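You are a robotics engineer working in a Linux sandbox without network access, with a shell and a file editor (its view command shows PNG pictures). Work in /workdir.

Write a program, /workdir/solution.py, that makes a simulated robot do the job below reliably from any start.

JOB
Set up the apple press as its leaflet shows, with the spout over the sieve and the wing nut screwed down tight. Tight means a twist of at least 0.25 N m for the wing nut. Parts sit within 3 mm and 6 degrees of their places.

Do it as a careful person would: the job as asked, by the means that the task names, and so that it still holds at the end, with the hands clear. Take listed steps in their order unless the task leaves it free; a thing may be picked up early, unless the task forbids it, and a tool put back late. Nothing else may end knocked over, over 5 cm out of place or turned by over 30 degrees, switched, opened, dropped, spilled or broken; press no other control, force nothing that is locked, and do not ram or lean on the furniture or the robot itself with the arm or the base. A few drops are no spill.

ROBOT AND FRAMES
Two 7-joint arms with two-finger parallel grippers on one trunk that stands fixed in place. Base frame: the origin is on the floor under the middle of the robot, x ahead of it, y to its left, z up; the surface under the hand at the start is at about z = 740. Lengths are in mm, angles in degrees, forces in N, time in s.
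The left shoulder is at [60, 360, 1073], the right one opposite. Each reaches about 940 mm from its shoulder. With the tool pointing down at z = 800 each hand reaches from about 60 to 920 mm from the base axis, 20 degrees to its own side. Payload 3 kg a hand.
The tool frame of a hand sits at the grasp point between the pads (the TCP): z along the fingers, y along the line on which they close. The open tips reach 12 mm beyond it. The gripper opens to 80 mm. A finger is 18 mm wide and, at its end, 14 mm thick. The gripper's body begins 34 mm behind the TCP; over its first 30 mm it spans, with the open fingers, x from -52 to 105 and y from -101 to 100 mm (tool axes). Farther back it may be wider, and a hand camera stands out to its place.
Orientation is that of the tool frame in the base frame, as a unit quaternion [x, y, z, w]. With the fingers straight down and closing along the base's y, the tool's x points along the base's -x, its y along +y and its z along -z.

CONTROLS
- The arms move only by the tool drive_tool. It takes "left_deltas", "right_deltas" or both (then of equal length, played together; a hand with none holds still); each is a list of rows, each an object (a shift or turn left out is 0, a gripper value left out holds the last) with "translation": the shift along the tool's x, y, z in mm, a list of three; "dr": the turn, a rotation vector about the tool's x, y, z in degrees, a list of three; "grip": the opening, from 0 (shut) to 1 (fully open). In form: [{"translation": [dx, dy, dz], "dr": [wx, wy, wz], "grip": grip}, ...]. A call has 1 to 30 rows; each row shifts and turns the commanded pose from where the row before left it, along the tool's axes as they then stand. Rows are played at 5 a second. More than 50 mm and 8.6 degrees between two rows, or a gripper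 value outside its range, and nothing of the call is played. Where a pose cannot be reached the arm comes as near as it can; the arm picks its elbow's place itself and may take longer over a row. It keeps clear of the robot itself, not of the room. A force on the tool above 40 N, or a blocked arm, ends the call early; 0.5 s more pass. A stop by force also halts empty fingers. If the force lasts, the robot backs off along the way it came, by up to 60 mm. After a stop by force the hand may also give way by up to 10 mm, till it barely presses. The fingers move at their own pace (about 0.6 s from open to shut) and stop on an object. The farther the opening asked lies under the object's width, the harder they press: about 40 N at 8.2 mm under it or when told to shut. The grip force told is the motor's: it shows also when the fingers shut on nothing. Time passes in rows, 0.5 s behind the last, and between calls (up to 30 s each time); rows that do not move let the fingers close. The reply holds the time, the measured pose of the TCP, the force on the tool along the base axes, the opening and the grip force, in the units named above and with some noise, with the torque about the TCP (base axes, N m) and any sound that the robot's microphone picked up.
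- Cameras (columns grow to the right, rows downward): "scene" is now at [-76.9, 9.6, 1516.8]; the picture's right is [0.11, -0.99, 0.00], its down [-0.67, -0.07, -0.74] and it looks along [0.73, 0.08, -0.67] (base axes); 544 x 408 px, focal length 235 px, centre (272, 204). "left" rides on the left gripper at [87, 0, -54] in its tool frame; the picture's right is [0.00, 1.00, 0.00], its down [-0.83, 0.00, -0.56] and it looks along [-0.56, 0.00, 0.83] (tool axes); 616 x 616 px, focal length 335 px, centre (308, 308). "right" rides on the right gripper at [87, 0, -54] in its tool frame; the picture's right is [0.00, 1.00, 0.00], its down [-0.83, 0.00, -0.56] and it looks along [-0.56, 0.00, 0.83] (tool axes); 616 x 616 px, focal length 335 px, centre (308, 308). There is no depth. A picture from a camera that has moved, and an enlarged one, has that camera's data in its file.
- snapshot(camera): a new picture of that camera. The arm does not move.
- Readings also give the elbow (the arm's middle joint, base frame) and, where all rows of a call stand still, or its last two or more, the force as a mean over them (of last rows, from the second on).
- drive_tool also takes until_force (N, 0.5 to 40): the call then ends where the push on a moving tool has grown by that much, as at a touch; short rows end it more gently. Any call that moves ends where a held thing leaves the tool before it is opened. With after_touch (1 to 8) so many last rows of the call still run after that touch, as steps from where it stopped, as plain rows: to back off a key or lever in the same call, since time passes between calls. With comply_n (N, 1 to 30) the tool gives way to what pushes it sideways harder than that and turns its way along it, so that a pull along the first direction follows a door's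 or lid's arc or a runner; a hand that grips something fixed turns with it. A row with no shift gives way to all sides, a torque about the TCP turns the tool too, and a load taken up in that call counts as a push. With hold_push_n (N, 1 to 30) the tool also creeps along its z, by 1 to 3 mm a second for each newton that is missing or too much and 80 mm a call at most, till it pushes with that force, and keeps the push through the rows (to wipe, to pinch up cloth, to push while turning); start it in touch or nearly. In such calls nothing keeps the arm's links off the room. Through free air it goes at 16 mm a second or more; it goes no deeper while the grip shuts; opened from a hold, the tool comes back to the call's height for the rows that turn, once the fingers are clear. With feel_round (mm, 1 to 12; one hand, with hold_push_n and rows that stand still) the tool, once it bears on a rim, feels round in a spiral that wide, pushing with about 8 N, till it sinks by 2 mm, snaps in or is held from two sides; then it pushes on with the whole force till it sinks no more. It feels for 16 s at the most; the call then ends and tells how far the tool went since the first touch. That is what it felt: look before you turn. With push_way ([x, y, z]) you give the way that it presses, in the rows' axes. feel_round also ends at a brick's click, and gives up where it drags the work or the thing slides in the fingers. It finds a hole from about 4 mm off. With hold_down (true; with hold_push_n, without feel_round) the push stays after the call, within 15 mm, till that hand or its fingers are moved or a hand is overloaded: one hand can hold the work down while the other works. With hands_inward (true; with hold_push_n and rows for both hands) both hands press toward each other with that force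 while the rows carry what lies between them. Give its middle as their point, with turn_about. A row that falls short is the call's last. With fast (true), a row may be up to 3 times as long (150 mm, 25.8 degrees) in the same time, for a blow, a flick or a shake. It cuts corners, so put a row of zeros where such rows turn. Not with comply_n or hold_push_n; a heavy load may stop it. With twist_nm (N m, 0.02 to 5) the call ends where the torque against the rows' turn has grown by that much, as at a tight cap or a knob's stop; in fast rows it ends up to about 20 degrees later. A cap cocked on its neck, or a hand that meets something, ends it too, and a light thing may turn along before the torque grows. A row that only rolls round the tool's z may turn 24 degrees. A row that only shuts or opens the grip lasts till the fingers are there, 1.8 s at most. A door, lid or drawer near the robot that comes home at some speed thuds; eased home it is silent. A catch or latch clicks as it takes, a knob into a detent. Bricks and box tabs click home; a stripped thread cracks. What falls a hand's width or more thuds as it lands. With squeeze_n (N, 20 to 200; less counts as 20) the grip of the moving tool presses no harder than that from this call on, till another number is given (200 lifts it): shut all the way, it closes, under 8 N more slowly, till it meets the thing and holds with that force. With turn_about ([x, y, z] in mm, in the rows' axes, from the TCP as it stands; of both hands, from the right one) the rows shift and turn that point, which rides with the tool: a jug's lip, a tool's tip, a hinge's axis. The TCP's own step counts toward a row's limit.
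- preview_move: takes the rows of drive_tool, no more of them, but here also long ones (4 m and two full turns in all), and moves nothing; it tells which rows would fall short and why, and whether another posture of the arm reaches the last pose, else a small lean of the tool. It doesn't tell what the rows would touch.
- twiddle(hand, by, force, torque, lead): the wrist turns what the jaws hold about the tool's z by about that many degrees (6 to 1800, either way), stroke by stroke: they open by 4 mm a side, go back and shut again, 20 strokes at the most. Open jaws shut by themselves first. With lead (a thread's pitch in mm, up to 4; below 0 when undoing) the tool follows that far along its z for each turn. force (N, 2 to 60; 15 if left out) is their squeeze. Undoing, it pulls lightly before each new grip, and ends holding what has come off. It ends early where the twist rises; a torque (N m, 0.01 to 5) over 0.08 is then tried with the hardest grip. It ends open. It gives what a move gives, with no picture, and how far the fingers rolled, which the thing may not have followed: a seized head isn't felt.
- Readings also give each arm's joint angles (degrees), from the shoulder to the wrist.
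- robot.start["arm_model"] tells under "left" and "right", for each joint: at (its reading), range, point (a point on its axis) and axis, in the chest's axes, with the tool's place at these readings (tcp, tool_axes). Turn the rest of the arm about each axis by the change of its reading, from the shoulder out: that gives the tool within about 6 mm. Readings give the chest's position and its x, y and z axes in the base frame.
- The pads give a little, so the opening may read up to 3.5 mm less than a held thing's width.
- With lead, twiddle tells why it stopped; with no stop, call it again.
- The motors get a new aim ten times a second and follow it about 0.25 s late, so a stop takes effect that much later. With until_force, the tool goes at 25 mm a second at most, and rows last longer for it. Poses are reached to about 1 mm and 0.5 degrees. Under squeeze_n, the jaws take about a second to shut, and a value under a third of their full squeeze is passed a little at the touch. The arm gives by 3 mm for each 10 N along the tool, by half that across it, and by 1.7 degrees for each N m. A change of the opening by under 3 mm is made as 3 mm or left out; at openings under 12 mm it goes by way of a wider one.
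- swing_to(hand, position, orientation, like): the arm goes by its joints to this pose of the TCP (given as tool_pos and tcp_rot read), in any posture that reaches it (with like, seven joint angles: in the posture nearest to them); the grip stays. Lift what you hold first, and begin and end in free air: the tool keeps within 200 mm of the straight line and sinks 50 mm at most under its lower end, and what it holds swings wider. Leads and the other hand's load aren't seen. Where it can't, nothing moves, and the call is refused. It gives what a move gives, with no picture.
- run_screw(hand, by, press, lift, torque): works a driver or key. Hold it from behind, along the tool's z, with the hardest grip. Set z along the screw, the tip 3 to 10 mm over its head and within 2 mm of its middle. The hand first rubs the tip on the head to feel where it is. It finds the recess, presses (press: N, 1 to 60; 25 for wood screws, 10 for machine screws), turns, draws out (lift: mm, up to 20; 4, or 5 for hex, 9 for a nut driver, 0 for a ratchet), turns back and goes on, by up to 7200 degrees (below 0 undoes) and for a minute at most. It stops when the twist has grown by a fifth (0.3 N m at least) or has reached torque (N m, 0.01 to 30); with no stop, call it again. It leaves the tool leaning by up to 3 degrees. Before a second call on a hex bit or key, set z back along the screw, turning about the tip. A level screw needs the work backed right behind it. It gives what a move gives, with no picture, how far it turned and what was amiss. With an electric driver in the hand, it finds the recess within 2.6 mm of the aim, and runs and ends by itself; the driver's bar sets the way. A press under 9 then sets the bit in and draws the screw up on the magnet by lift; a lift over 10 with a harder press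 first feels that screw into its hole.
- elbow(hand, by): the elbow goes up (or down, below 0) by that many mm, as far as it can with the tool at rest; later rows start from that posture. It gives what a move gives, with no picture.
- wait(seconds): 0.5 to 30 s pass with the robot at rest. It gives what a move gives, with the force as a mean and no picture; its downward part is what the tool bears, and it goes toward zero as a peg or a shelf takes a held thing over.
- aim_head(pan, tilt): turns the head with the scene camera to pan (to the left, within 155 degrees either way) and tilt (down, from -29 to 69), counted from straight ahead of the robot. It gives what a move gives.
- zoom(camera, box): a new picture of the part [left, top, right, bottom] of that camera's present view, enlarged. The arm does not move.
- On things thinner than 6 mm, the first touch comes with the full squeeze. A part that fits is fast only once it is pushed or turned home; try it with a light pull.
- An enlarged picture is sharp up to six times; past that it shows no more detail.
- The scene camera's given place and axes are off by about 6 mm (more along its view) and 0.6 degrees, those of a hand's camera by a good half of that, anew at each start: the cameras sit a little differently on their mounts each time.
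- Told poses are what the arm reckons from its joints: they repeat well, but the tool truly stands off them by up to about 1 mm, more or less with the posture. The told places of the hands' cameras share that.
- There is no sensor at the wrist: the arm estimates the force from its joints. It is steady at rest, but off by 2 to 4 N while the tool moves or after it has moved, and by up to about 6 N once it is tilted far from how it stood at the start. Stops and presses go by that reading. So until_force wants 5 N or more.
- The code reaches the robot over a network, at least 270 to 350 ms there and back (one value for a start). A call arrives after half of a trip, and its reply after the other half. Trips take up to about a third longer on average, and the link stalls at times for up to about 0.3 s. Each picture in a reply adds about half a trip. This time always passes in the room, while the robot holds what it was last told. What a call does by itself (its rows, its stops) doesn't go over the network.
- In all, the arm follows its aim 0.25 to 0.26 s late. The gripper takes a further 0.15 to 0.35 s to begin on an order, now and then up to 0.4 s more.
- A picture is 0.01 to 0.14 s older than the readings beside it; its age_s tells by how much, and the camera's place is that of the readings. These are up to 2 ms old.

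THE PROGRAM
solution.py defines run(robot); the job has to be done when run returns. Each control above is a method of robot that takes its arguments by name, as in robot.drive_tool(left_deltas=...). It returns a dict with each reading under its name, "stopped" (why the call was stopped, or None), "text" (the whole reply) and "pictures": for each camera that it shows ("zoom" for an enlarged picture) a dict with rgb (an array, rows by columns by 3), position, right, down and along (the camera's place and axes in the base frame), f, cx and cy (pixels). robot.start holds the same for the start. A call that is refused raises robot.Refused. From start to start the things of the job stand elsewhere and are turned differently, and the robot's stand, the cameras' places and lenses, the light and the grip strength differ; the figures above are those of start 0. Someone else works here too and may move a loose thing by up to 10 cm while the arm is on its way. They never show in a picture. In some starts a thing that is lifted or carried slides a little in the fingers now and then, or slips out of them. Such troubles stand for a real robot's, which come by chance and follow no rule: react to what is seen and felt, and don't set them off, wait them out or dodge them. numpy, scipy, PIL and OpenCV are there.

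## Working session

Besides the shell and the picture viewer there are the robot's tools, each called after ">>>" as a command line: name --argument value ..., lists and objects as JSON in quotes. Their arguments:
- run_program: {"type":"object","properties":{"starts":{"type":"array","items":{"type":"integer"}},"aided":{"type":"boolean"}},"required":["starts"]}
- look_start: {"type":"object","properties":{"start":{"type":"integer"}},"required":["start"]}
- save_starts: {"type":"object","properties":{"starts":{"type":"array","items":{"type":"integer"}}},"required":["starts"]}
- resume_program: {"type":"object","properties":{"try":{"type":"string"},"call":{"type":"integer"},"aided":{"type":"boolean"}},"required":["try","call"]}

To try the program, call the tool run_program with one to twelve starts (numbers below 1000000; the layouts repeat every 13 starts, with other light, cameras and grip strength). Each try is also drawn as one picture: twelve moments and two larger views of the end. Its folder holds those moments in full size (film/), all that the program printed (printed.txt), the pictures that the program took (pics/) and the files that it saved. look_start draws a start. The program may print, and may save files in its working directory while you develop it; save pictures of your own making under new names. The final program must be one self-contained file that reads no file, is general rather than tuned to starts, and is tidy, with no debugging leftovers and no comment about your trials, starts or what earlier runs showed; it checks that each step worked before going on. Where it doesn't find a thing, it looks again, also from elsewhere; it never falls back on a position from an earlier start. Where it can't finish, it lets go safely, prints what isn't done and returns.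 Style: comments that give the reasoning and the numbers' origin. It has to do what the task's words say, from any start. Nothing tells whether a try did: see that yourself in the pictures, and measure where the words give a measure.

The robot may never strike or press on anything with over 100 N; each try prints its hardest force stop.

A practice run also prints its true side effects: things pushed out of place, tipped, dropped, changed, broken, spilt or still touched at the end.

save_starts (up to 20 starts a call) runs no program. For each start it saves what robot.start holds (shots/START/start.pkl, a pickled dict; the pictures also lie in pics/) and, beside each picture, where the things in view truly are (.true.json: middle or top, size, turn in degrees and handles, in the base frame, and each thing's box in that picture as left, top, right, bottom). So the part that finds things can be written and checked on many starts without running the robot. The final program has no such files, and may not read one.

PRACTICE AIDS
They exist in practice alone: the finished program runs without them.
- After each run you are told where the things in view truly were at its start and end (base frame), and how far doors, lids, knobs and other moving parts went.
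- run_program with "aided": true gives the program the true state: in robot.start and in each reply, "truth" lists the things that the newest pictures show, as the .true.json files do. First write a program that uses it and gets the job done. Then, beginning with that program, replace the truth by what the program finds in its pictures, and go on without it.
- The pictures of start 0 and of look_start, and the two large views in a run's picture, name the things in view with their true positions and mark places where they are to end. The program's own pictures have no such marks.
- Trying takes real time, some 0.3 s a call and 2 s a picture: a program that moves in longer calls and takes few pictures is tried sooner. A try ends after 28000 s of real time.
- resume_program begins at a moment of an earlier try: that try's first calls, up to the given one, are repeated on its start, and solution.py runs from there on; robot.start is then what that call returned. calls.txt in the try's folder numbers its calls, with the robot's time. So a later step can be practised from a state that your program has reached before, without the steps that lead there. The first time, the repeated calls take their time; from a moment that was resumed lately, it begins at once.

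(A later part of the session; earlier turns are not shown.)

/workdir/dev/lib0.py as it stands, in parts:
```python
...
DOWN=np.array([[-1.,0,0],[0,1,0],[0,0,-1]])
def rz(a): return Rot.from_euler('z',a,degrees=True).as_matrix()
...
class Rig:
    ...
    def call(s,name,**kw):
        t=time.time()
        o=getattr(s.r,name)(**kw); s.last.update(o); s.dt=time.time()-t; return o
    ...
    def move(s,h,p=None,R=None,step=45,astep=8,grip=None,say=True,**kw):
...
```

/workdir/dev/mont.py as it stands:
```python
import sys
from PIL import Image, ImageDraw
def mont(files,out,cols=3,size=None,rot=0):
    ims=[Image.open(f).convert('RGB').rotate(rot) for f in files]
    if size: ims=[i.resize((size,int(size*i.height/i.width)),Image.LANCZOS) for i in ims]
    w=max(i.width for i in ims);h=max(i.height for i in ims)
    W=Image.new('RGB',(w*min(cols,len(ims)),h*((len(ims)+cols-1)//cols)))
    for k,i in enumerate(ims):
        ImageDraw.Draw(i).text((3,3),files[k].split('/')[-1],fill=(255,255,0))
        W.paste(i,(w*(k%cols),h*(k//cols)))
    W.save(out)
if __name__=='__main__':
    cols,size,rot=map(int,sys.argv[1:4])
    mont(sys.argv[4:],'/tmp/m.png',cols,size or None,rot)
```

View /tmp/m1.png

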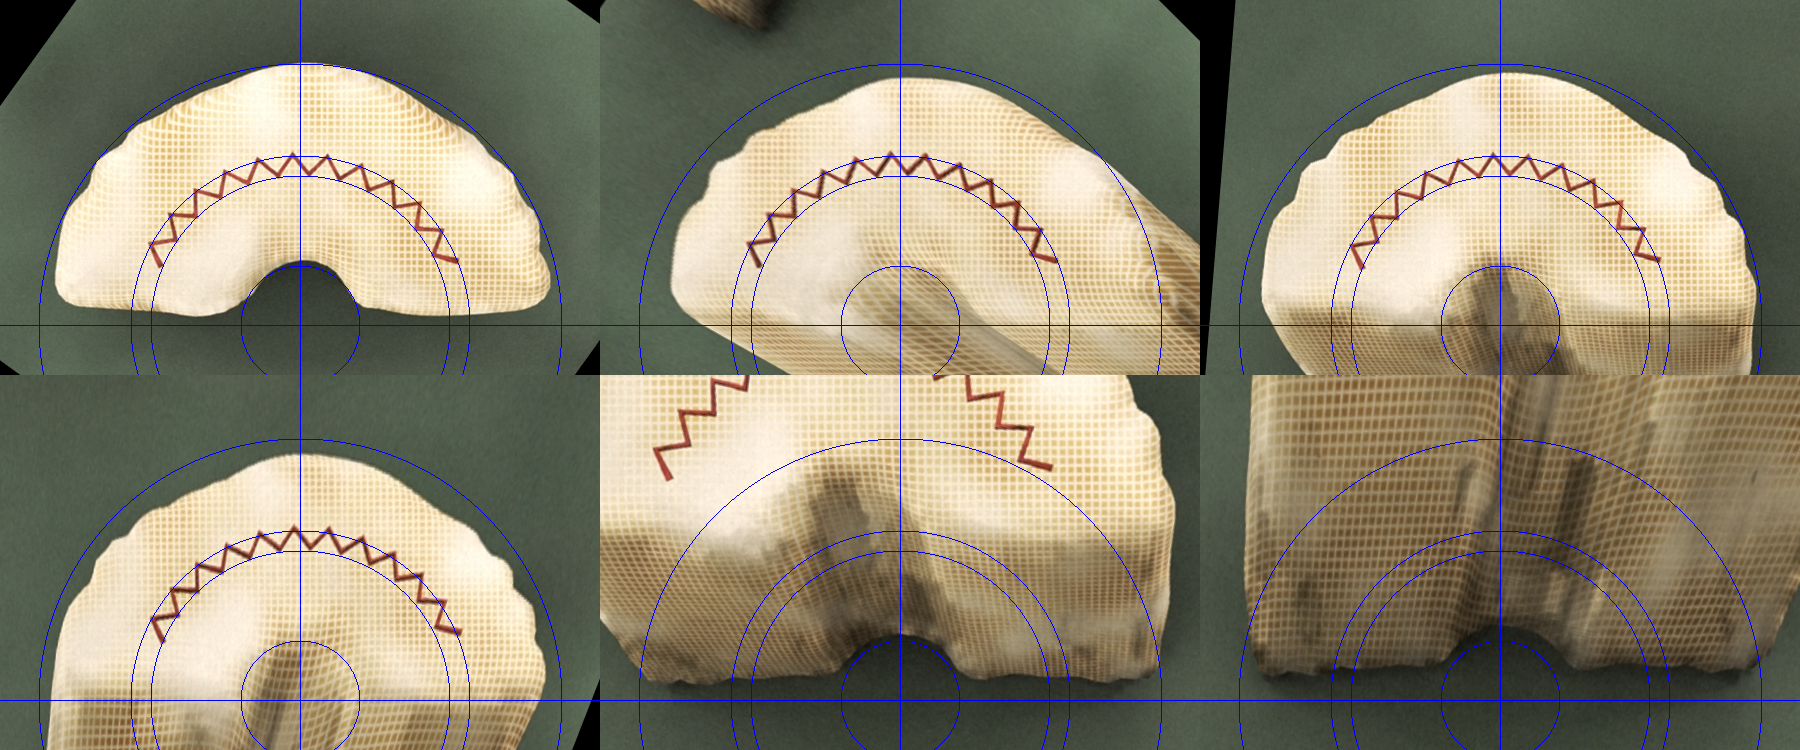

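View /tmp/m.png

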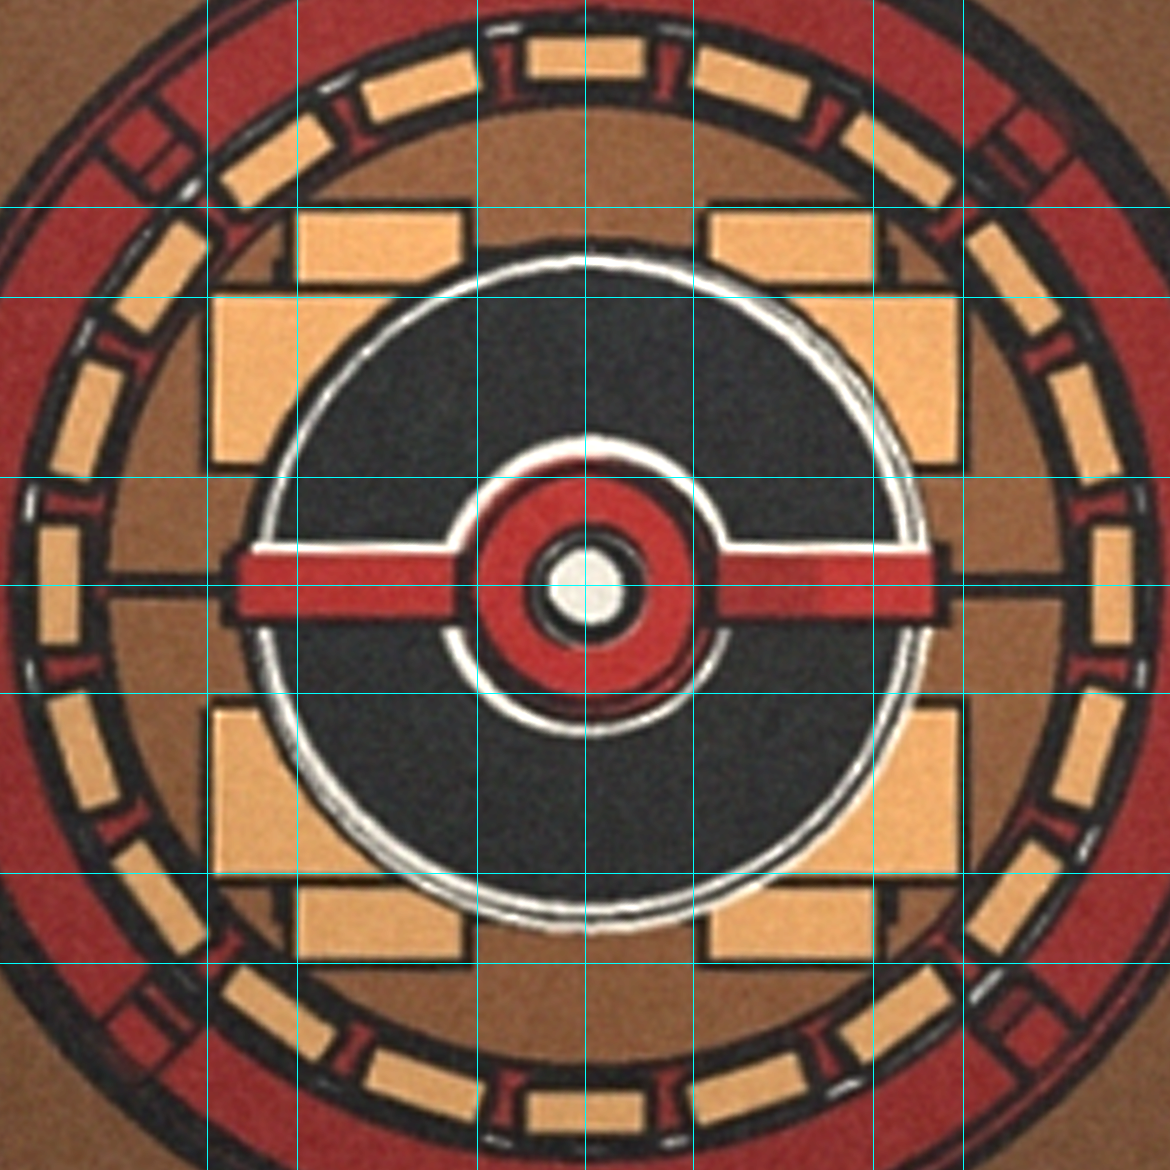

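```bash
cd /workdir; cat dev/lib0.py > solution.py; cat >> solution.py <<'E'
def run(robot):
    g=Rig(robot); f=open('log.txt','w')
    def st(tag,h='right',ref=np.zeros(3)):
        o=g.last; print(tag,o['clock'],(np.array(o[h+'_tool_pos'])-ref).round(1),o[h+'_tcp_rot'],'F',o[h+'_wrist_force'],'T',o[h+'_ft_torque'],o[h+'_opening'],o[h+'_grasp_force'],o['stopped'],file=f)
    def row(t=(0,0,0),n=1,h='right',grip=None,**k):
        r={'translation':list(t)}
        if grip is not None: r['grip']=grip
        return g.call('drive_tool',**{h+'_deltas':[r]*n},**k)
    ref=np.array([490,-330,800.])
    g.move('right',ref,DOWN,say=False); st('arrive',ref=ref)
    for i in range(2): g.call('wait',seconds=.5); st('wait',ref=ref)
    for i in range(2): row(); st('zero',ref=ref)
    for i in range(4): row((.4,0,0)); st('x-.4',ref=ref)
    for i in range(4): row((0,-.4,0)); st('y-.4',ref=ref)
    row((0,0,10),4); st('down40',ref=ref)
    o=row((0,0,1),20,until_force=6); st('touch',ref=ref); print(o['text'].split('head pan')[0][-400:],file=f)
    g.call('wait',seconds=1); st('wait',ref=ref)
    for i in range(2): row((0,0,1)); st('z+1',ref=ref)
    for i in range(2): row(n=3); st('zero',ref=ref)
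    row((0,0,-10)); st('up10',ref=ref)
    g.call('wait',seconds=1); st('wait',ref=ref)
    o=row((0,0,4),5,until_force=6); st('touch fast',ref=ref)
    g.call('wait',seconds=1); st('wait',ref=ref)
    row((0,0,-30),3); st('up')
    # pan by its spout
    hub=np.array([736.7,258,740]); d=rz(-11)[:,0]; R=rz(-11-180)@DOWN
    g.move('left',[700,280,950],rz(-95)@DOWN,say=False,grip=.55); g.move('left',hub+d*89+[0,0,80],R,say=False); st('over','left')
    g.move('left',hub+d*89+[0,0,14.5],R,say=False); st('at','left')
    row(h='left',grip=0); st('shut','left')
    g.call('wait',seconds=1); st('wait','left'); g.call('snapshot',camera='left')
    row((0,0,-10),8,h='left'); g.call('wait',seconds=1); st('lifted','left'); g.call('snapshot',camera='left')
    g.move('left',[650,300,1000],rz(-95)@DOWN,say=False);  g.move('left',[560,200,1000],rz(0)@DOWN,say=False); g.call('wait',seconds=5); st('carried','left'); g.call('snapshot',camera='left')
    print([t for t in g.last['truth'] if 'pan' in t['name']],file=f)
    f.close()
E
```

```text
(no output)
```

>>> run_program --starts '[0]' --aided true

```text
start 0: the program ran to its end; ended at 65 s after 38 calls; force stops 0; side effects: press pan is still touched; picture: runs/010_start0/film.png
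truly, at the start (base frame, mm): press stand middle [657.0, 27.0, 873.0], turned -89.0 degrees; juice beaker middle [592.0, 168.0, 765.0], turned -175.0 degrees; juice sieve middle [576.0, 280.0, 753.0], turned -87.0 degrees; drip pan middle [747.0, 256.0, 751.0], turned 79.0 degrees; slatted cage middle [761.0, -158.0, 780.0], turned -16.0 degrees; apple pulp bag middle [638.0, 513.0, 776.0], turned -144.0 degrees; half-moon board middle [703.0, -326.0, 756.0], turned -89.0 degrees; apple pulp bag middle [833.0, 457.0, 776.0], turned -78.0 degrees; half-moon board middle [902.0, -286.0, 756.0], turned 115.0 degrees; pressing block middle [506.0, -28.0, 750.0], turned 89.0 degrees; pressing block middle [853.0, -28.0, 750.0], turned -32.0 degrees; pressing block middle [581.0, -236.0, 750.0], turned -11.0 degrees; pressing block middle [921.0, -165.0, 750.0], turned 107.0 degrees; pressure plate middle [615.0, -357.0, 750.0], turned 101.0 degrees; wing nut middle [520.0, 455.0, 755.0], turned 87.0 degrees
truly, at the end (base frame, mm): press stand middle [657.0, 27.0, 873.0], turned -89.0 degrees; juice beaker middle [592.0, 168.0, 765.0], turned -175.0 degrees; juice sieve middle [576.0, 280.0, 753.0], turned -87.0 degrees; drip pan middle [639.0, 200.0, 997.0], turned -90.0 degrees; slatted cage middle [761.0, -158.0, 780.0], turned -16.0 degrees; apple pulp bag middle [638.0, 513.0, 776.0], turned -144.0 degrees; half-moon board middle [703.0, -326.0, 756.0], turned -89.0 degrees; apple pulp bag middle [833.0, 457.0, 776.0], turned -78.0 degrees; half-moon board middle [902.0, -286.0, 756.0], turned 115.0 degrees; pressing block middle [506.0, -28.0, 750.0], turned 89.0 degrees; pressing block middle [853.0, -28.0, 750.0], turned -32.0 degrees; pressing block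 middle [581.0, -236.0, 750.0], turned -11.0 degrees; pressing block middle [921.0, -165.0, 750.0], turned 107.0 degrees; pressure plate middle [615.0, -357.0, 750.0], turned 101.0 degrees; wing nut middle [520.0, 455.0, 755.0], turned 87.0 degrees
```

```bash
cd /workdir; cd $(ls -d runs/* | tail -1); cat log.txt; cd pics;  python3 /workdir/dev/mont.py 3 500 180 $(ls *left.png | tail -3)
```

```text
arrive 2.3 [0.  1.  0.3] [0.0, 1.0, 0.0, 0.0] F [-1.0, 0.9, 0.9] T [-0.13, -0.22, 0.15] 79.9 0.1 None
wait 3.6 [0.  0.8 0.4] [0.0, 1.0, 0.0, 0.0] F [-1.0, 0.6, 1.0] T [-0.15, -0.29, 0.13] 79.9 0.0 None
wait 4.9 [0.  0.8 0.4] [0.0, 1.0, 0.0, 0.0] F [-1.0, 0.6, 0.9] T [-0.14, -0.27, 0.14] 79.9 0.0 None
zero 6.0 [0.  0.8 0.4] [0.0, 1.0, 0.0, 0.0] F [-1.0, 0.6, 0.9] T [-0.15, -0.29, 0.14] 79.9 0.1 None
zero 7.0 [0.  0.8 0.4] [0.0, 1.0, 0.0, 0.0] F [-1.0, 0.6, 1.0] T [-0.15, -0.29, 0.12] 79.9 0.0 None
x-.4 8.0 [0.  0.8 0.4] [0.0, 1.0, 0.0, 0.0] F [-1.0, 0.6, 1.0] T [-0.16, -0.29, 0.12] 79.9 0.1 None
x-.4 9.0 [-1.   0.7  0.5] [0.0, 1.0, 0.0, 0.0] F [-1.1, 0.4, 0.9] T [-0.16, -0.35, 0.14] 79.9 0.0 None
x-.4 10.1 [-0.9  0.7  0.5] [0.0, 1.0, 0.0, 0.0] F [-1.2, 0.4, 0.9] T [-0.16, -0.34, 0.13] 79.9 0.0 None
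x-.4 11.1 [-1.   0.7  0.5] [0.0, 1.0, 0.0, 0.0] F [-1.2, 0.4, 0.9] T [-0.15, -0.35, 0.12] 79.9 0.0 None
y-.4 12.1 [-1.6  0.   0.2] [0.0, 1.0, 0.0, 0.0] F [-0.3, 0.6, 0.6] T [-0.27, -0.25, 0.07] 79.9 0.1 None
y-.4 13.1 [-1.5  0.3  0.1] [0.0, 1.0, 0.0, 0.0] F [-0.5, 0.6, 0.5] T [-0.29, -0.3, 0.07] 79.9 0.1 None
y-.4 14.2 [-1.6 -0.7  0.4] [0.0, 1.0, 0.0, 0.0] F [-0.6, 0.2, 0.4] T [-0.15, -0.32, 0.08] 79.9 0.0 None
y-.4 15.2 [-1.6 -0.7  0.4] [0.0, 1.0, 0.0, 0.0] F [-0.6, 0.3, 0.4] T [-0.15, -0.34, 0.09] 79.9 0.1 None
down40 16.8 [ -0.9  -0.9 -39.3] [0.0, 1.0, 0.0, 0.0] F [-1.7, 0.4, 1.1] T [-0.15, -0.38, 0.0] 79.9 0.1 None
touch 20.1 [ -0.9  -0.9 -47.7] [0.0, 1.0, 0.0, 0.0] F [0.6, 0.5, 0.5] T [-0.08, -0.02, 0.19] 79.9 0.0 stopped in row 13 (right hand): the force on the tool changed by as much as was asked; the commanded pose now lies on the row's line, as far along as the tool got
[0.0, 1.0, 0.0, 0.0]
right_wrist_force: [0.6, 0.5, 0.5]
right_ft_torque: [-0.08, -0.02, 0.19]
right_opening: 79.9
right_grasp_force: 0.0
right_joint angles: [3.0, 24.2, 0.5, 147.5, -1.5, 8.3, 5.0]
right_elbow: [265.0, -347.9, 1326.9]
right joints allow a turn about the tool's z of: [160.0, -260.0]
chest position: [-0.2, -0.0, 1073.0]
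chest axes: [[1.0, 0.0, 0.0], [0.0, 1.0, 0.0], [0.0, 0.0, 1.0]]

wait 21.9 [ -0.9  -0.9 -47.7] [0.0, 1.0, 0.0, 0.0] F [0.6, 0.5, 0.6] T [-0.08, -0.01, 0.17] 79.9 0.0 None
z+1 23.0 [ -0.9  -0.9 -47.7] [0.0, 1.0, 0.0, 0.0] F [-0.3, 0.3, 3.6] T [-0.05, 0.02, 0.18] 79.9 0.0 None
z+1 24.0 [ -0.9  -0.9 -47.7] [0.0, 1.0, 0.0, 0.0] F [-1.1, 0.3, 6.2] T [-0.1, 0.02, 0.19] 79.9 0.1 None
zero 25.4 [ -0.9  -0.9 -47.7] [0.0, 1.0, 0.0, 0.0] F [-1.0, 0.4, 6.0] T [-0.06, 0.02, 0.21] 79.9 0.1 None
zero 26.8 [ -0.9  -0.9 -47.7] [0.0, 1.0, 0.0, 0.0] F [-1.1, 0.3, 6.0] T [-0.11, 0.0, 0.17] 79.9 0.0 None
up10 27.9 [ -1.8  -1.3 -40.5] [0.0, 1.0, 0.0, 0.0] F [0.3, -0.6, 0.4] T [0.07, -0.13, 0.07] 79.9 0.0 None
wait 29.7 [ -1.7  -1.1 -40. ] [0.0, 1.0, 0.0, 0.0] F [0.5, -0.9, 0.7] T [-0.02, -0.08, 0.08] 79.9 0.0 None
touch fast 31.3 [ -1.5  -1.2 -47.7] [0.0, 1.0, 0.0, 0.0] F [-0.5, 0.1, 0.1] T [-0.12, -0.33, 0.09] 79.9 0.0 stopped in row 4 (right hand): the force on the tool changed by as much as was asked; the commanded pose now lies on the row's line, as far along as the tool got
wait 33.1 [ -1.5  -1.1 -47.7] [0.0, 1.0, 0.0, 0.0] F [-0.5, 0.3, 0.0] T [-0.15, -0.33, 0.09] 79.9 0.0 None
up 34.6 [ 488.2 -331.3  842.1] [0.0, 1.0, 0.0, 0.001] F [0.8, -0.4, 0.9] T [-0.09, -0.25, 0.07] 79.9 0.0 None
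over 41.0 [823.8 241.5 820.9] [0.996, -0.094, 0.002, 0.0] F [0.8, 0.3, -1.6] T [-0.13, -0.03, 0.22] 44.0 0.0 None
at 42.5 [824.4 241.7 753.4] [0.995, -0.096, -0.002, 0.001] F [4.5, -0.8, -1.3] T [-0.13, 0.32, 0.09] 44.0 0.1 None
shut 44.4 [824.4 241.4 753.7] [0.995, -0.097, -0.002, 0.002] F [4.1, -0.9, -0.5] T [-0.03, 0.26, 0.1] 24.1 40.0 None
wait 46.2 [824.6 241.5 753.6] [0.995, -0.096, -0.001, 0.001] F [3.0, 1.5, 0.4] T [-0.25, 0.69, 0.06] 24.1 39.9 None
lifted 50.9 [825.1 241.5 833.8] [0.995, -0.096, -0.004, -0.001] F [2.5, 2.5, -2.6] T [-0.42, -0.08, 0.23] 24.1 40.2 None
carried 64.0 [560.  199.7 998.9] [-0.003, 1.0, -0.003, 0.004] F [4.0, 2.4, -1.8] T [-0.16, 0.33, 0.02] 24.1 39.6 None
[{'name': 'drip pan', 'centre': [639.0, 200.0, 997.0], 'size': [154.0, 175.0, 22.0], 'yaw': -90.0, 'tilt': 0, 'foot_top_z': [985.0, 1009.0]}]
```

View /tmp/m.png

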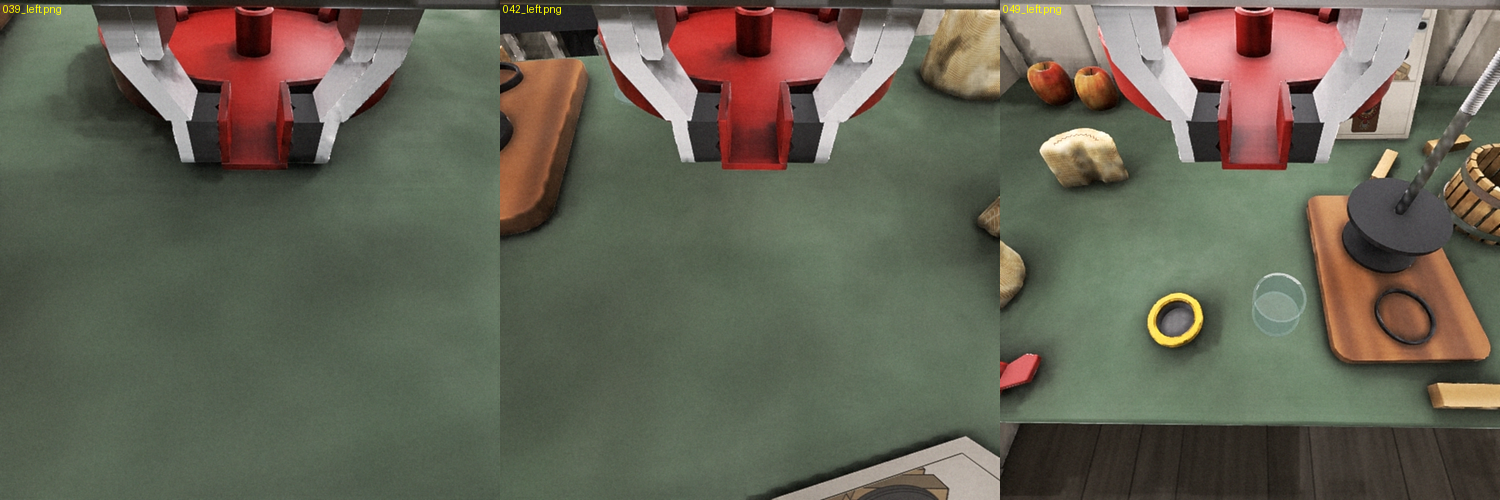

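```bash
cd /workdir; ls; ls src dev runs | head -100; cat src/a_geom.py
```

```text
dev
pics
runs
shots
solution.py
src
start0
dev:
dims_fing.py
dims_parts.py
dims_stand.py
dims_stand2.py
fit0.py
lib0.py
mont.py
t.py

runs:
002_start0
003_start3
004_start0
005_start0
006_start0
007_start0
009_start0
009_start1
009_start2
009_start3
010_start0

src:
a_geom.py
import itertools
from collections import namedtuple

import cv2
import numpy as np
from scipy.spatial.transform import Rotation

# ======================================================================================
# Geometry.  Lengths in mm, angles in degrees, poses as 4 x 4 matrices.
# ======================================================================================
EX, EY, EZ = np.eye(3)


def unit(v):
    return v / np.maximum(np.linalg.norm(v, axis=-1, keepdims=True), 1e-9)


def wrap(angle, period=360.0):
    return (angle + period / 2) % period - period / 2


def shift(x=0.0, y=0.0, z=0.0):
    T = np.eye(4)
    T[:3, 3] = x, y, z
    return T


def turn(rotvec):
    T = np.eye(4)
    T[:3, :3] = Rotation.from_rotvec(rotvec, degrees=True).as_matrix()
    return T


def inv(T):
    return np.linalg.inv(T)


def apply(T, points):
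    return np.asarray(points, float) @ T[:3, :3].T + T[:3, 3]


def rotvec_of(T):
    return Rotation.from_matrix(T[:3, :3]).as_rotvec(degrees=True)


def yaw_of(T):
    return float(np.degrees(np.arctan2(T[1, 0], T[0, 0])))


def tilt_of(T):
    return float(np.degrees(np.arccos(np.clip(T[2, 2], -1, 1))))


def flat_pose(x, y, z, yaw):
    return shift(x, y, z) @ turn(yaw * EZ)


def nudged(T, step):
    """T shifted by step[:3] and turned by step[3:] about its own origin, along the outer axes."""
    out = turn(step[3:]) @ T
    out[:3, 3] = T[:3, 3] + step[:3]
    return out


def difference(A, B):
    """The step that nudges B onto A."""
    return np.r_[A[:3, 3] - B[:3, 3], rotvec_of(A @ inv(B))]


def arc(radius, start=0.0, end=360.0, count=24, centre=(0.0, 0.0)):
    a = np.radians(np.linspace(start, end, count, endpoint=end - start < 360))
    return np.c_[np.cos(a), np.sin(a)] * radius + centre


def rectangle(x0, x1, y0, y1):
    return np.array([[x0, y0], [x1, y0], [x1, y1], [x0, y1]], float)


class Shape:
    """A rigid thing: convex solids (what hides and what is in the way) and edge samples (what is seen).

    An edge sample is a point, the edge's direction, the normals of the two faces that meet there and
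    the radius by which the edge is rounded.  A rod's outline has no faces: both normals are zero, and
    its direction tells on which side of the axis it lies.
    """

    def __init__(self):
        self.solids = []
        self.corners = []
        self.edges = np.zeros((0, 13))

    def solid(self, outline, z0, z1, T=np.eye(4)):
        """A prism over a convex, anticlockwise outline."""
        side = np.roll(outline, -1, 0) - outline
        normals = np.vstack([unit(np.c_[side[:, 1], -side[:, 0], np.zeros(len(side))]), -EZ, EZ])
        offsets = np.r_[(normals[:-2, :2] * outline).sum(1), -z0, z1]
        normals = normals @ T[:3, :3].T
        self.solids.append((normals, offsets + normals @ T[:3, 3]))
        self.corners.append(apply(T, [[*p, z] for z in (z0, z1) for p in outline]))
        return self

    def edge(self, points, along, face_a, face_b, rounding=0.0, T=np.eye(4)):
        vectors = [np.broadcast_to(v, points.shape) @ T[:3, :3].T for v in (along, face_a, face_b)]
        rows = np.hstack([apply(T, points), *vectors, np.full((len(points), 1), rounding)])
        self.edges = np.vstack([self.edges, rows])
        return self

    def line(self, p, q, face_a, face_b, rounding=0.0, T=np.eye(4), step=3.0):
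        p, q = np.array(p, float), np.array(q, float)
        count = max(2, int(np.linalg.norm(q - p) / step))
        points = p + np.outer((np.arange(count) + 1) / (count + 1), q - p)
        return self.edge(points, unit(q - p), face_a, face_b, rounding, T)

    def circle(self, radius, z, up=1, out=1, start=0.0, end=360.0, T=np.eye(4), step=4.0):
        """The rim between a level face (facing up or down) and a round wall (facing out or in)."""
        count = max(8, int(np.radians(end - start) * radius / step))
        radial = np.c_[arc(1.0, start, end, count), np.zeros(count)]
        return self.edge(radial * radius + z * EZ, np.cross(EZ, radial), up * EZ, out * radial, 0.0, T)

    def rod(self, radius, z0, z1, T=np.eye(4), step=3.0):
        for ends in ((z0, z1), (z1, z0)):
            self.line(ends[0] * EZ, ends[1] * EZ, np.zeros(3), np.zeros(3), radius, T, step)
        return self

    def slab(self, outline, z0, z1, rounding=0.0, T=np.eye(4), bottom=True, step=3.0):
        """A convex prism with all its edges."""
        self.solid(outline, z0, z1, T)
        side = np.roll(outline, -1, 0) - outline
        normals = unit(np.c_[side[:, 1], -side[:, 0], np.zeros(len(side))])
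        before = np.roll(normals, 1, 0)
        inward = (normals + before) / (1 + (normals * before).sum(1, keepdims=True))
        core = np.c_[outline, np.zeros(len(outline))] - rounding * inward
        low, high = (z0 + rounding) * EZ, (z1 - rounding) * EZ
        for p, q, normal, last in zip(core, np.roll(core, -1, 0), normals, before):
            self.line(p + high, q + high, EZ, normal, rounding, T, step)
            self.line(p + low, p + high, last, normal, rounding, T, step)
            if bottom:
                self.line(p + low, q + low, -EZ, normal, rounding, T, step)
        return self

    def tube(self, inner, outer, z0, z1, start=0.0, end=360.0, count=16):
        """A round wall as a ring of convex pieces."""
        angles = np.linspace(start, end, count + 1)
        for a, b in zip(angles, angles[1:]):
            self.solid(np.vstack([arc(outer, a, b, 2), arc(inner, a, b, 2)[::-1]]), z0, z1)
        return self

    def hides(self, T, points, eye):
        """Which of the points are hidden from the eye by this shape standing at T."""
        local, eye = apply(inv(T), points), apply(inv(T), eye)
        # The ray starts 2 mm off the point, so that an edge is not hidden by its own faces.
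        local = local + 2.0 * unit(eye - local)
        hidden = np.zeros(len(points), bool)
        for normals, offsets in self.solids:
            rate = (eye - local) @ normals.T
            at = (offsets - 0.4 - local @ normals.T) / np.where(np.abs(rate) < 1e-9, 1e-9, rate)
            enter = np.where(rate < 0, at, 0.0).max(1)
            leave = np.where(rate >= 0, at, 1.0).min(1)
            hidden |= np.maximum(enter, 0.0) < np.minimum(leave, 1.0)
        return hidden

    def distance(self, T, points):
        """A lower bound of each point's distance from this shape standing at T."""
        local = apply(inv(T), points)
        return np.min([(local @ normals.T - offsets).max(1) for normals, offsets in self.solids], axis=0)
```

```bash
cd /workdir; cat dev/fit0.py; cat dev/lib0.py
```

```text
exec(open('/workdir/src/a_geom.py').read())
import json,glob,pickle
from PIL import Image
from scipy.optimize import least_squares
class View:
    def __init__(s,pic,mount=np.eye(4)):
        s.rgb=np.asarray(pic['rgb']); s.f,s.centre=pic['f'],np.array([pic['cx'],pic['cy']])
        s.told=np.eye(4); M=np.array([pic['right'],pic['down'],pic['along']]).T
        s.told[:3,:3]=Rotation.from_matrix(M).as_matrix(); s.told[:3,3]=pic['position']
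        s.T=s.told@mount
        s.tone=cv2.GaussianBlur(np.log(s.rgb.astype(np.float32)+25),(0,0),0.8)
    def project(s,P):
        c=apply(inv(s.T),P); return c[...,:2]/c[...,2:]*s.f+s.centre-.5, c[...,2]
def loadpic(f):
    d=json.load(open(f[:-4]+'.json')); d['rgb']=np.array(Image.open(f).convert('RGB')); return d
def outline(shape,T,view,occl=True,others=()):
    E=shape.edges; eye=view.T[:3,3]
    P=apply(T,E[:,:3]); D,A,B=(E[:,i:i+3]@T[:3,:3].T for i in (3,6,9)); r=E[:,12:]
    v=unit(eye-P); fa=(A*v).sum(1)>0; fb=(B*v).sum(1)>0; rod=~A.any(1)
    n=unit(np.cross(D,v)); n*=np.where((n*(A+B)).sum(1)<0,-1,1)[:,None]
    sil=(fa^fb)|rod
    P=P+r*np.where(sil[:,None],n,unit(A+B))
    uv,z=view.project(P); uv2,_=view.project(P+D*.1); t=unit(uv2-uv); nn=np.c_[t[:,1],-t[:,0]]
    ok=(fa|fb|rod)
    if occl:
        h,w=view.rgb.shape[:2]
        ok&=(z>20)&(uv>4).all(1)&(uv<[w-5,h-5]).all(1)
        for s,Ts in ((shape,T),*others): ok&=~s.hides(Ts,P,eye)
    return P,uv,nn,ok,sil,z
def search(view,uv,nn,L):
    s=np.arange(-L-1,L+1.01,.5); t=np.c_[-nn[:,1],nn[:,0]]
    prof=0
    for k in (-2,0,2):
        g=(uv[:,None]+nn[:,None]*s[None,:,None]+k*t[:,None]).astype(np.float32)
        prof=prof+cv2.remap(view.tone,g[...,0],g[...,1],cv2.INTER_LINEAR,borderMode=cv2.BORDER_REPLICATE)/3
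    d=prof[:,2:]-prof[:,:-2]; m=d.mean(2,keepdims=True); g=np.sqrt((m[...,0]**2)+4*((d-m)**2).sum(2)); s=s[1:-1]
    pk=(g[:,1:-1]>=g[:,2:])&(g[:,1:-1]>g[:,:-2]); sc=np.where(pk,np.sqrt(g[:,1:-1])*np.exp(-.5*(s[1:-1]/(L*.6))**2),0)
    i=sc.argmax(1)+1; k=np.arange(len(uv)); a,b,c=g[k,i-1],g[k,i],g[k,i+1]
    return s[i]+.25*(a-c)/np.minimum(a-2*b+c,-1e-6), b*(sc.max(1)>0)
def ba(x0,scene,sig,Ls=(4,2.5,1.5,1,.8),verbose=False):
    """scene(x)->list of (shape,T,view)"""
    x=np.array(x0,float); x0=x.copy()
    for L in Ls:
        obs=[]
        for sh,T,v in scene(x):
            P,uv,nn,ok,sil,z=outline(sh,T,v); px=v.f/np.median(z)
            if ok.sum()==0: obs.append(None); continue
            off,g=search(v,uv[ok],nn[ok],max(2,round(L*px))); idx=np.flatnonzero(ok)[g>.03]
            obs.append((idx,(uv[ok]+nn[ok]*off[:,None])[g>.03],nn[idx],np.where(sil[idx],1,.6)/px,len(P)))
        def res(x):
            out=[]
            for (sh,T,v),o in zip(scene(x),obs):
                if o is None: continue
                uv=outline(sh,T,v,False)[1]; assert len(uv)==o[4]
                out.append(((uv[o[0]]-o[1])*o[2]).sum(1)*o[3])
            return np.concatenate(out)
        for it in range(3):
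            r=res(x); J=np.stack([(res(x+e*1e-3)-r)/1e-3 for e in np.eye(len(x))],1) if it==0 else J
            w=1/(1+(r/(L*.25))**2)/.3**2
            x=x-np.linalg.solve(J.T@(J*w[:,None])+np.diag(1/np.array(sig)**2),J.T@(r*w)+(x-x0)/np.array(sig)**2)
    if verbose: print('n',len(r),'mad',np.median(abs(r)).round(3))
    return x
def draw(items,out=None):
    ims={}
    for sh,T,v in items:
        im=ims.setdefault(id(v),v.rgb.copy()); P,uv,nn,ok,sil,z=outline(sh,T,v)
        for p,s in zip(uv[ok],sil[ok]): cv2.circle(im,tuple((p*16).astype(int)),16,(0,255,255) if s else (255,0,255),-1,cv2.LINE_AA,4)
    L=[i[::-1,::-1] for i in ims.values()]
    if out: tile(L,out)
    return L
def tile(L,out,cols=3):
    cols=min(cols,len(L)); h=max(i.shape[0] for i in L); w=max(i.shape[1] for i in L)
    W=np.zeros((h*((len(L)+cols-1)//cols),w*cols,3),np.uint8)
    for k,i in enumerate(L): W[h*(k//cols):h*(k//cols)+i.shape[0],w*(k%cols):w*(k%cols)+i.shape[1]]=i
    Image.fromarray(W).save(out)
np.set_printoptions(precision=2,suppress=True,linewidth=170)
import numpy as np, time, pickle
from scipy.spatial.transform import Rotation as Rot
DOWN=np.array([[-1.,0,0],[0,1,0],[0,0,-1]])
def rz(a): return Rot.from_euler('z',a,degrees=True).as_matrix()
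def ry(a): return Rot.from_euler('y',a,degrees=True).as_matrix()
def rx(a): return Rot.from_euler('x',a,degrees=True).as_matrix()
CAM=np.array([87.,0,-54]); 
class Rig:
    def __init__(s,robot):
        s.r=robot; s.last=dict(robot.start)
    def call(s,name,**kw):
        t=time.time()
        o=getattr(s.r,name)(**kw); s.last.update(o); s.dt=time.time()-t; return o
    def pose(s,h):
        return np.array(s.last[h+'_tool_pos'],float), Rot.from_quat(s.last[h+'_tcp_rot']).as_matrix()
    def rows(s,p0,R0,p,R,step=45,astep=8,grip=None):
        rv=Rot.from_matrix(R0.T@R).as_rotvec(degrees=True)
        n=int(max(1,np.ceil(np.linalg.norm(p-p0)/step),np.ceil(np.linalg.norm(rv)/astep)))
        out=[];Rc=R0;d=Rot.from_rotvec(rv/n,degrees=True).as_matrix()
        for i in range(n):
            row={'translation':(Rc.T@(p-p0)/n).tolist(),'dr':(rv/n).tolist()}
            if grip is not None: row['grip']=grip
            out.append(row);Rc=Rc@d
        return out
    def move(s,h,p=None,R=None,step=45,astep=8,grip=None,say=True,**kw):
        p0,R0=s.pose(h); p=p0 if p is None else np.array(p,float); R=R0 if R is None else R
        rows=s.rows(p0,R0,p,R,step,astep,grip)
        for i in range(0,len(rows),30):
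            o=s.call('drive_tool',**{h+'_deltas':rows[i:i+30]},**kw)
            if o['stopped']: break
        p1,R1=s.pose(h)
        if say: print(h,'to',p.round(1),'err',(p1-p).round(1),'aerr',Rot.from_matrix(R1@R.T).as_rotvec(degrees=True).round(1),'F',o.get(h+'_wrist_force'),'open',o.get(h+'_opening'),'stop',o['stopped'],'pics',list(o.get('pictures',{})),'t',o['clock'])
        return o
    def zoom_at(s,cam,pt,size,pic=None):
        pic=pic or s.call('snapshot',camera=cam)['pictures'][cam]
        d=np.array(pt)-pic['position']; z=d@pic['along']
        u=pic['cx']+pic['f']*(d@pic['right'])/z; v=pic['cy']+pic['f']*(d@pic['down'])/z
        h=max(pic['f']*size/z/2,616/12)
        return s.call('zoom',camera=cam,box=[int(max(0,u-h)),int(max(0,v-h)),int(min(616,u+h)),int(min(616,v+h))])
def view(g,h,pt,dist,elev,az=0,size=150,tag=''):
    a=rz(az)@ry(elev-55.8)@DOWN
    along=a@np.array([-.5625,0,.8268])
    p=np.array(pt)-along*dist-a@CAM
    g.move(h,p,a)
    o=g.zoom_at(h,pt,size)
    return o
```

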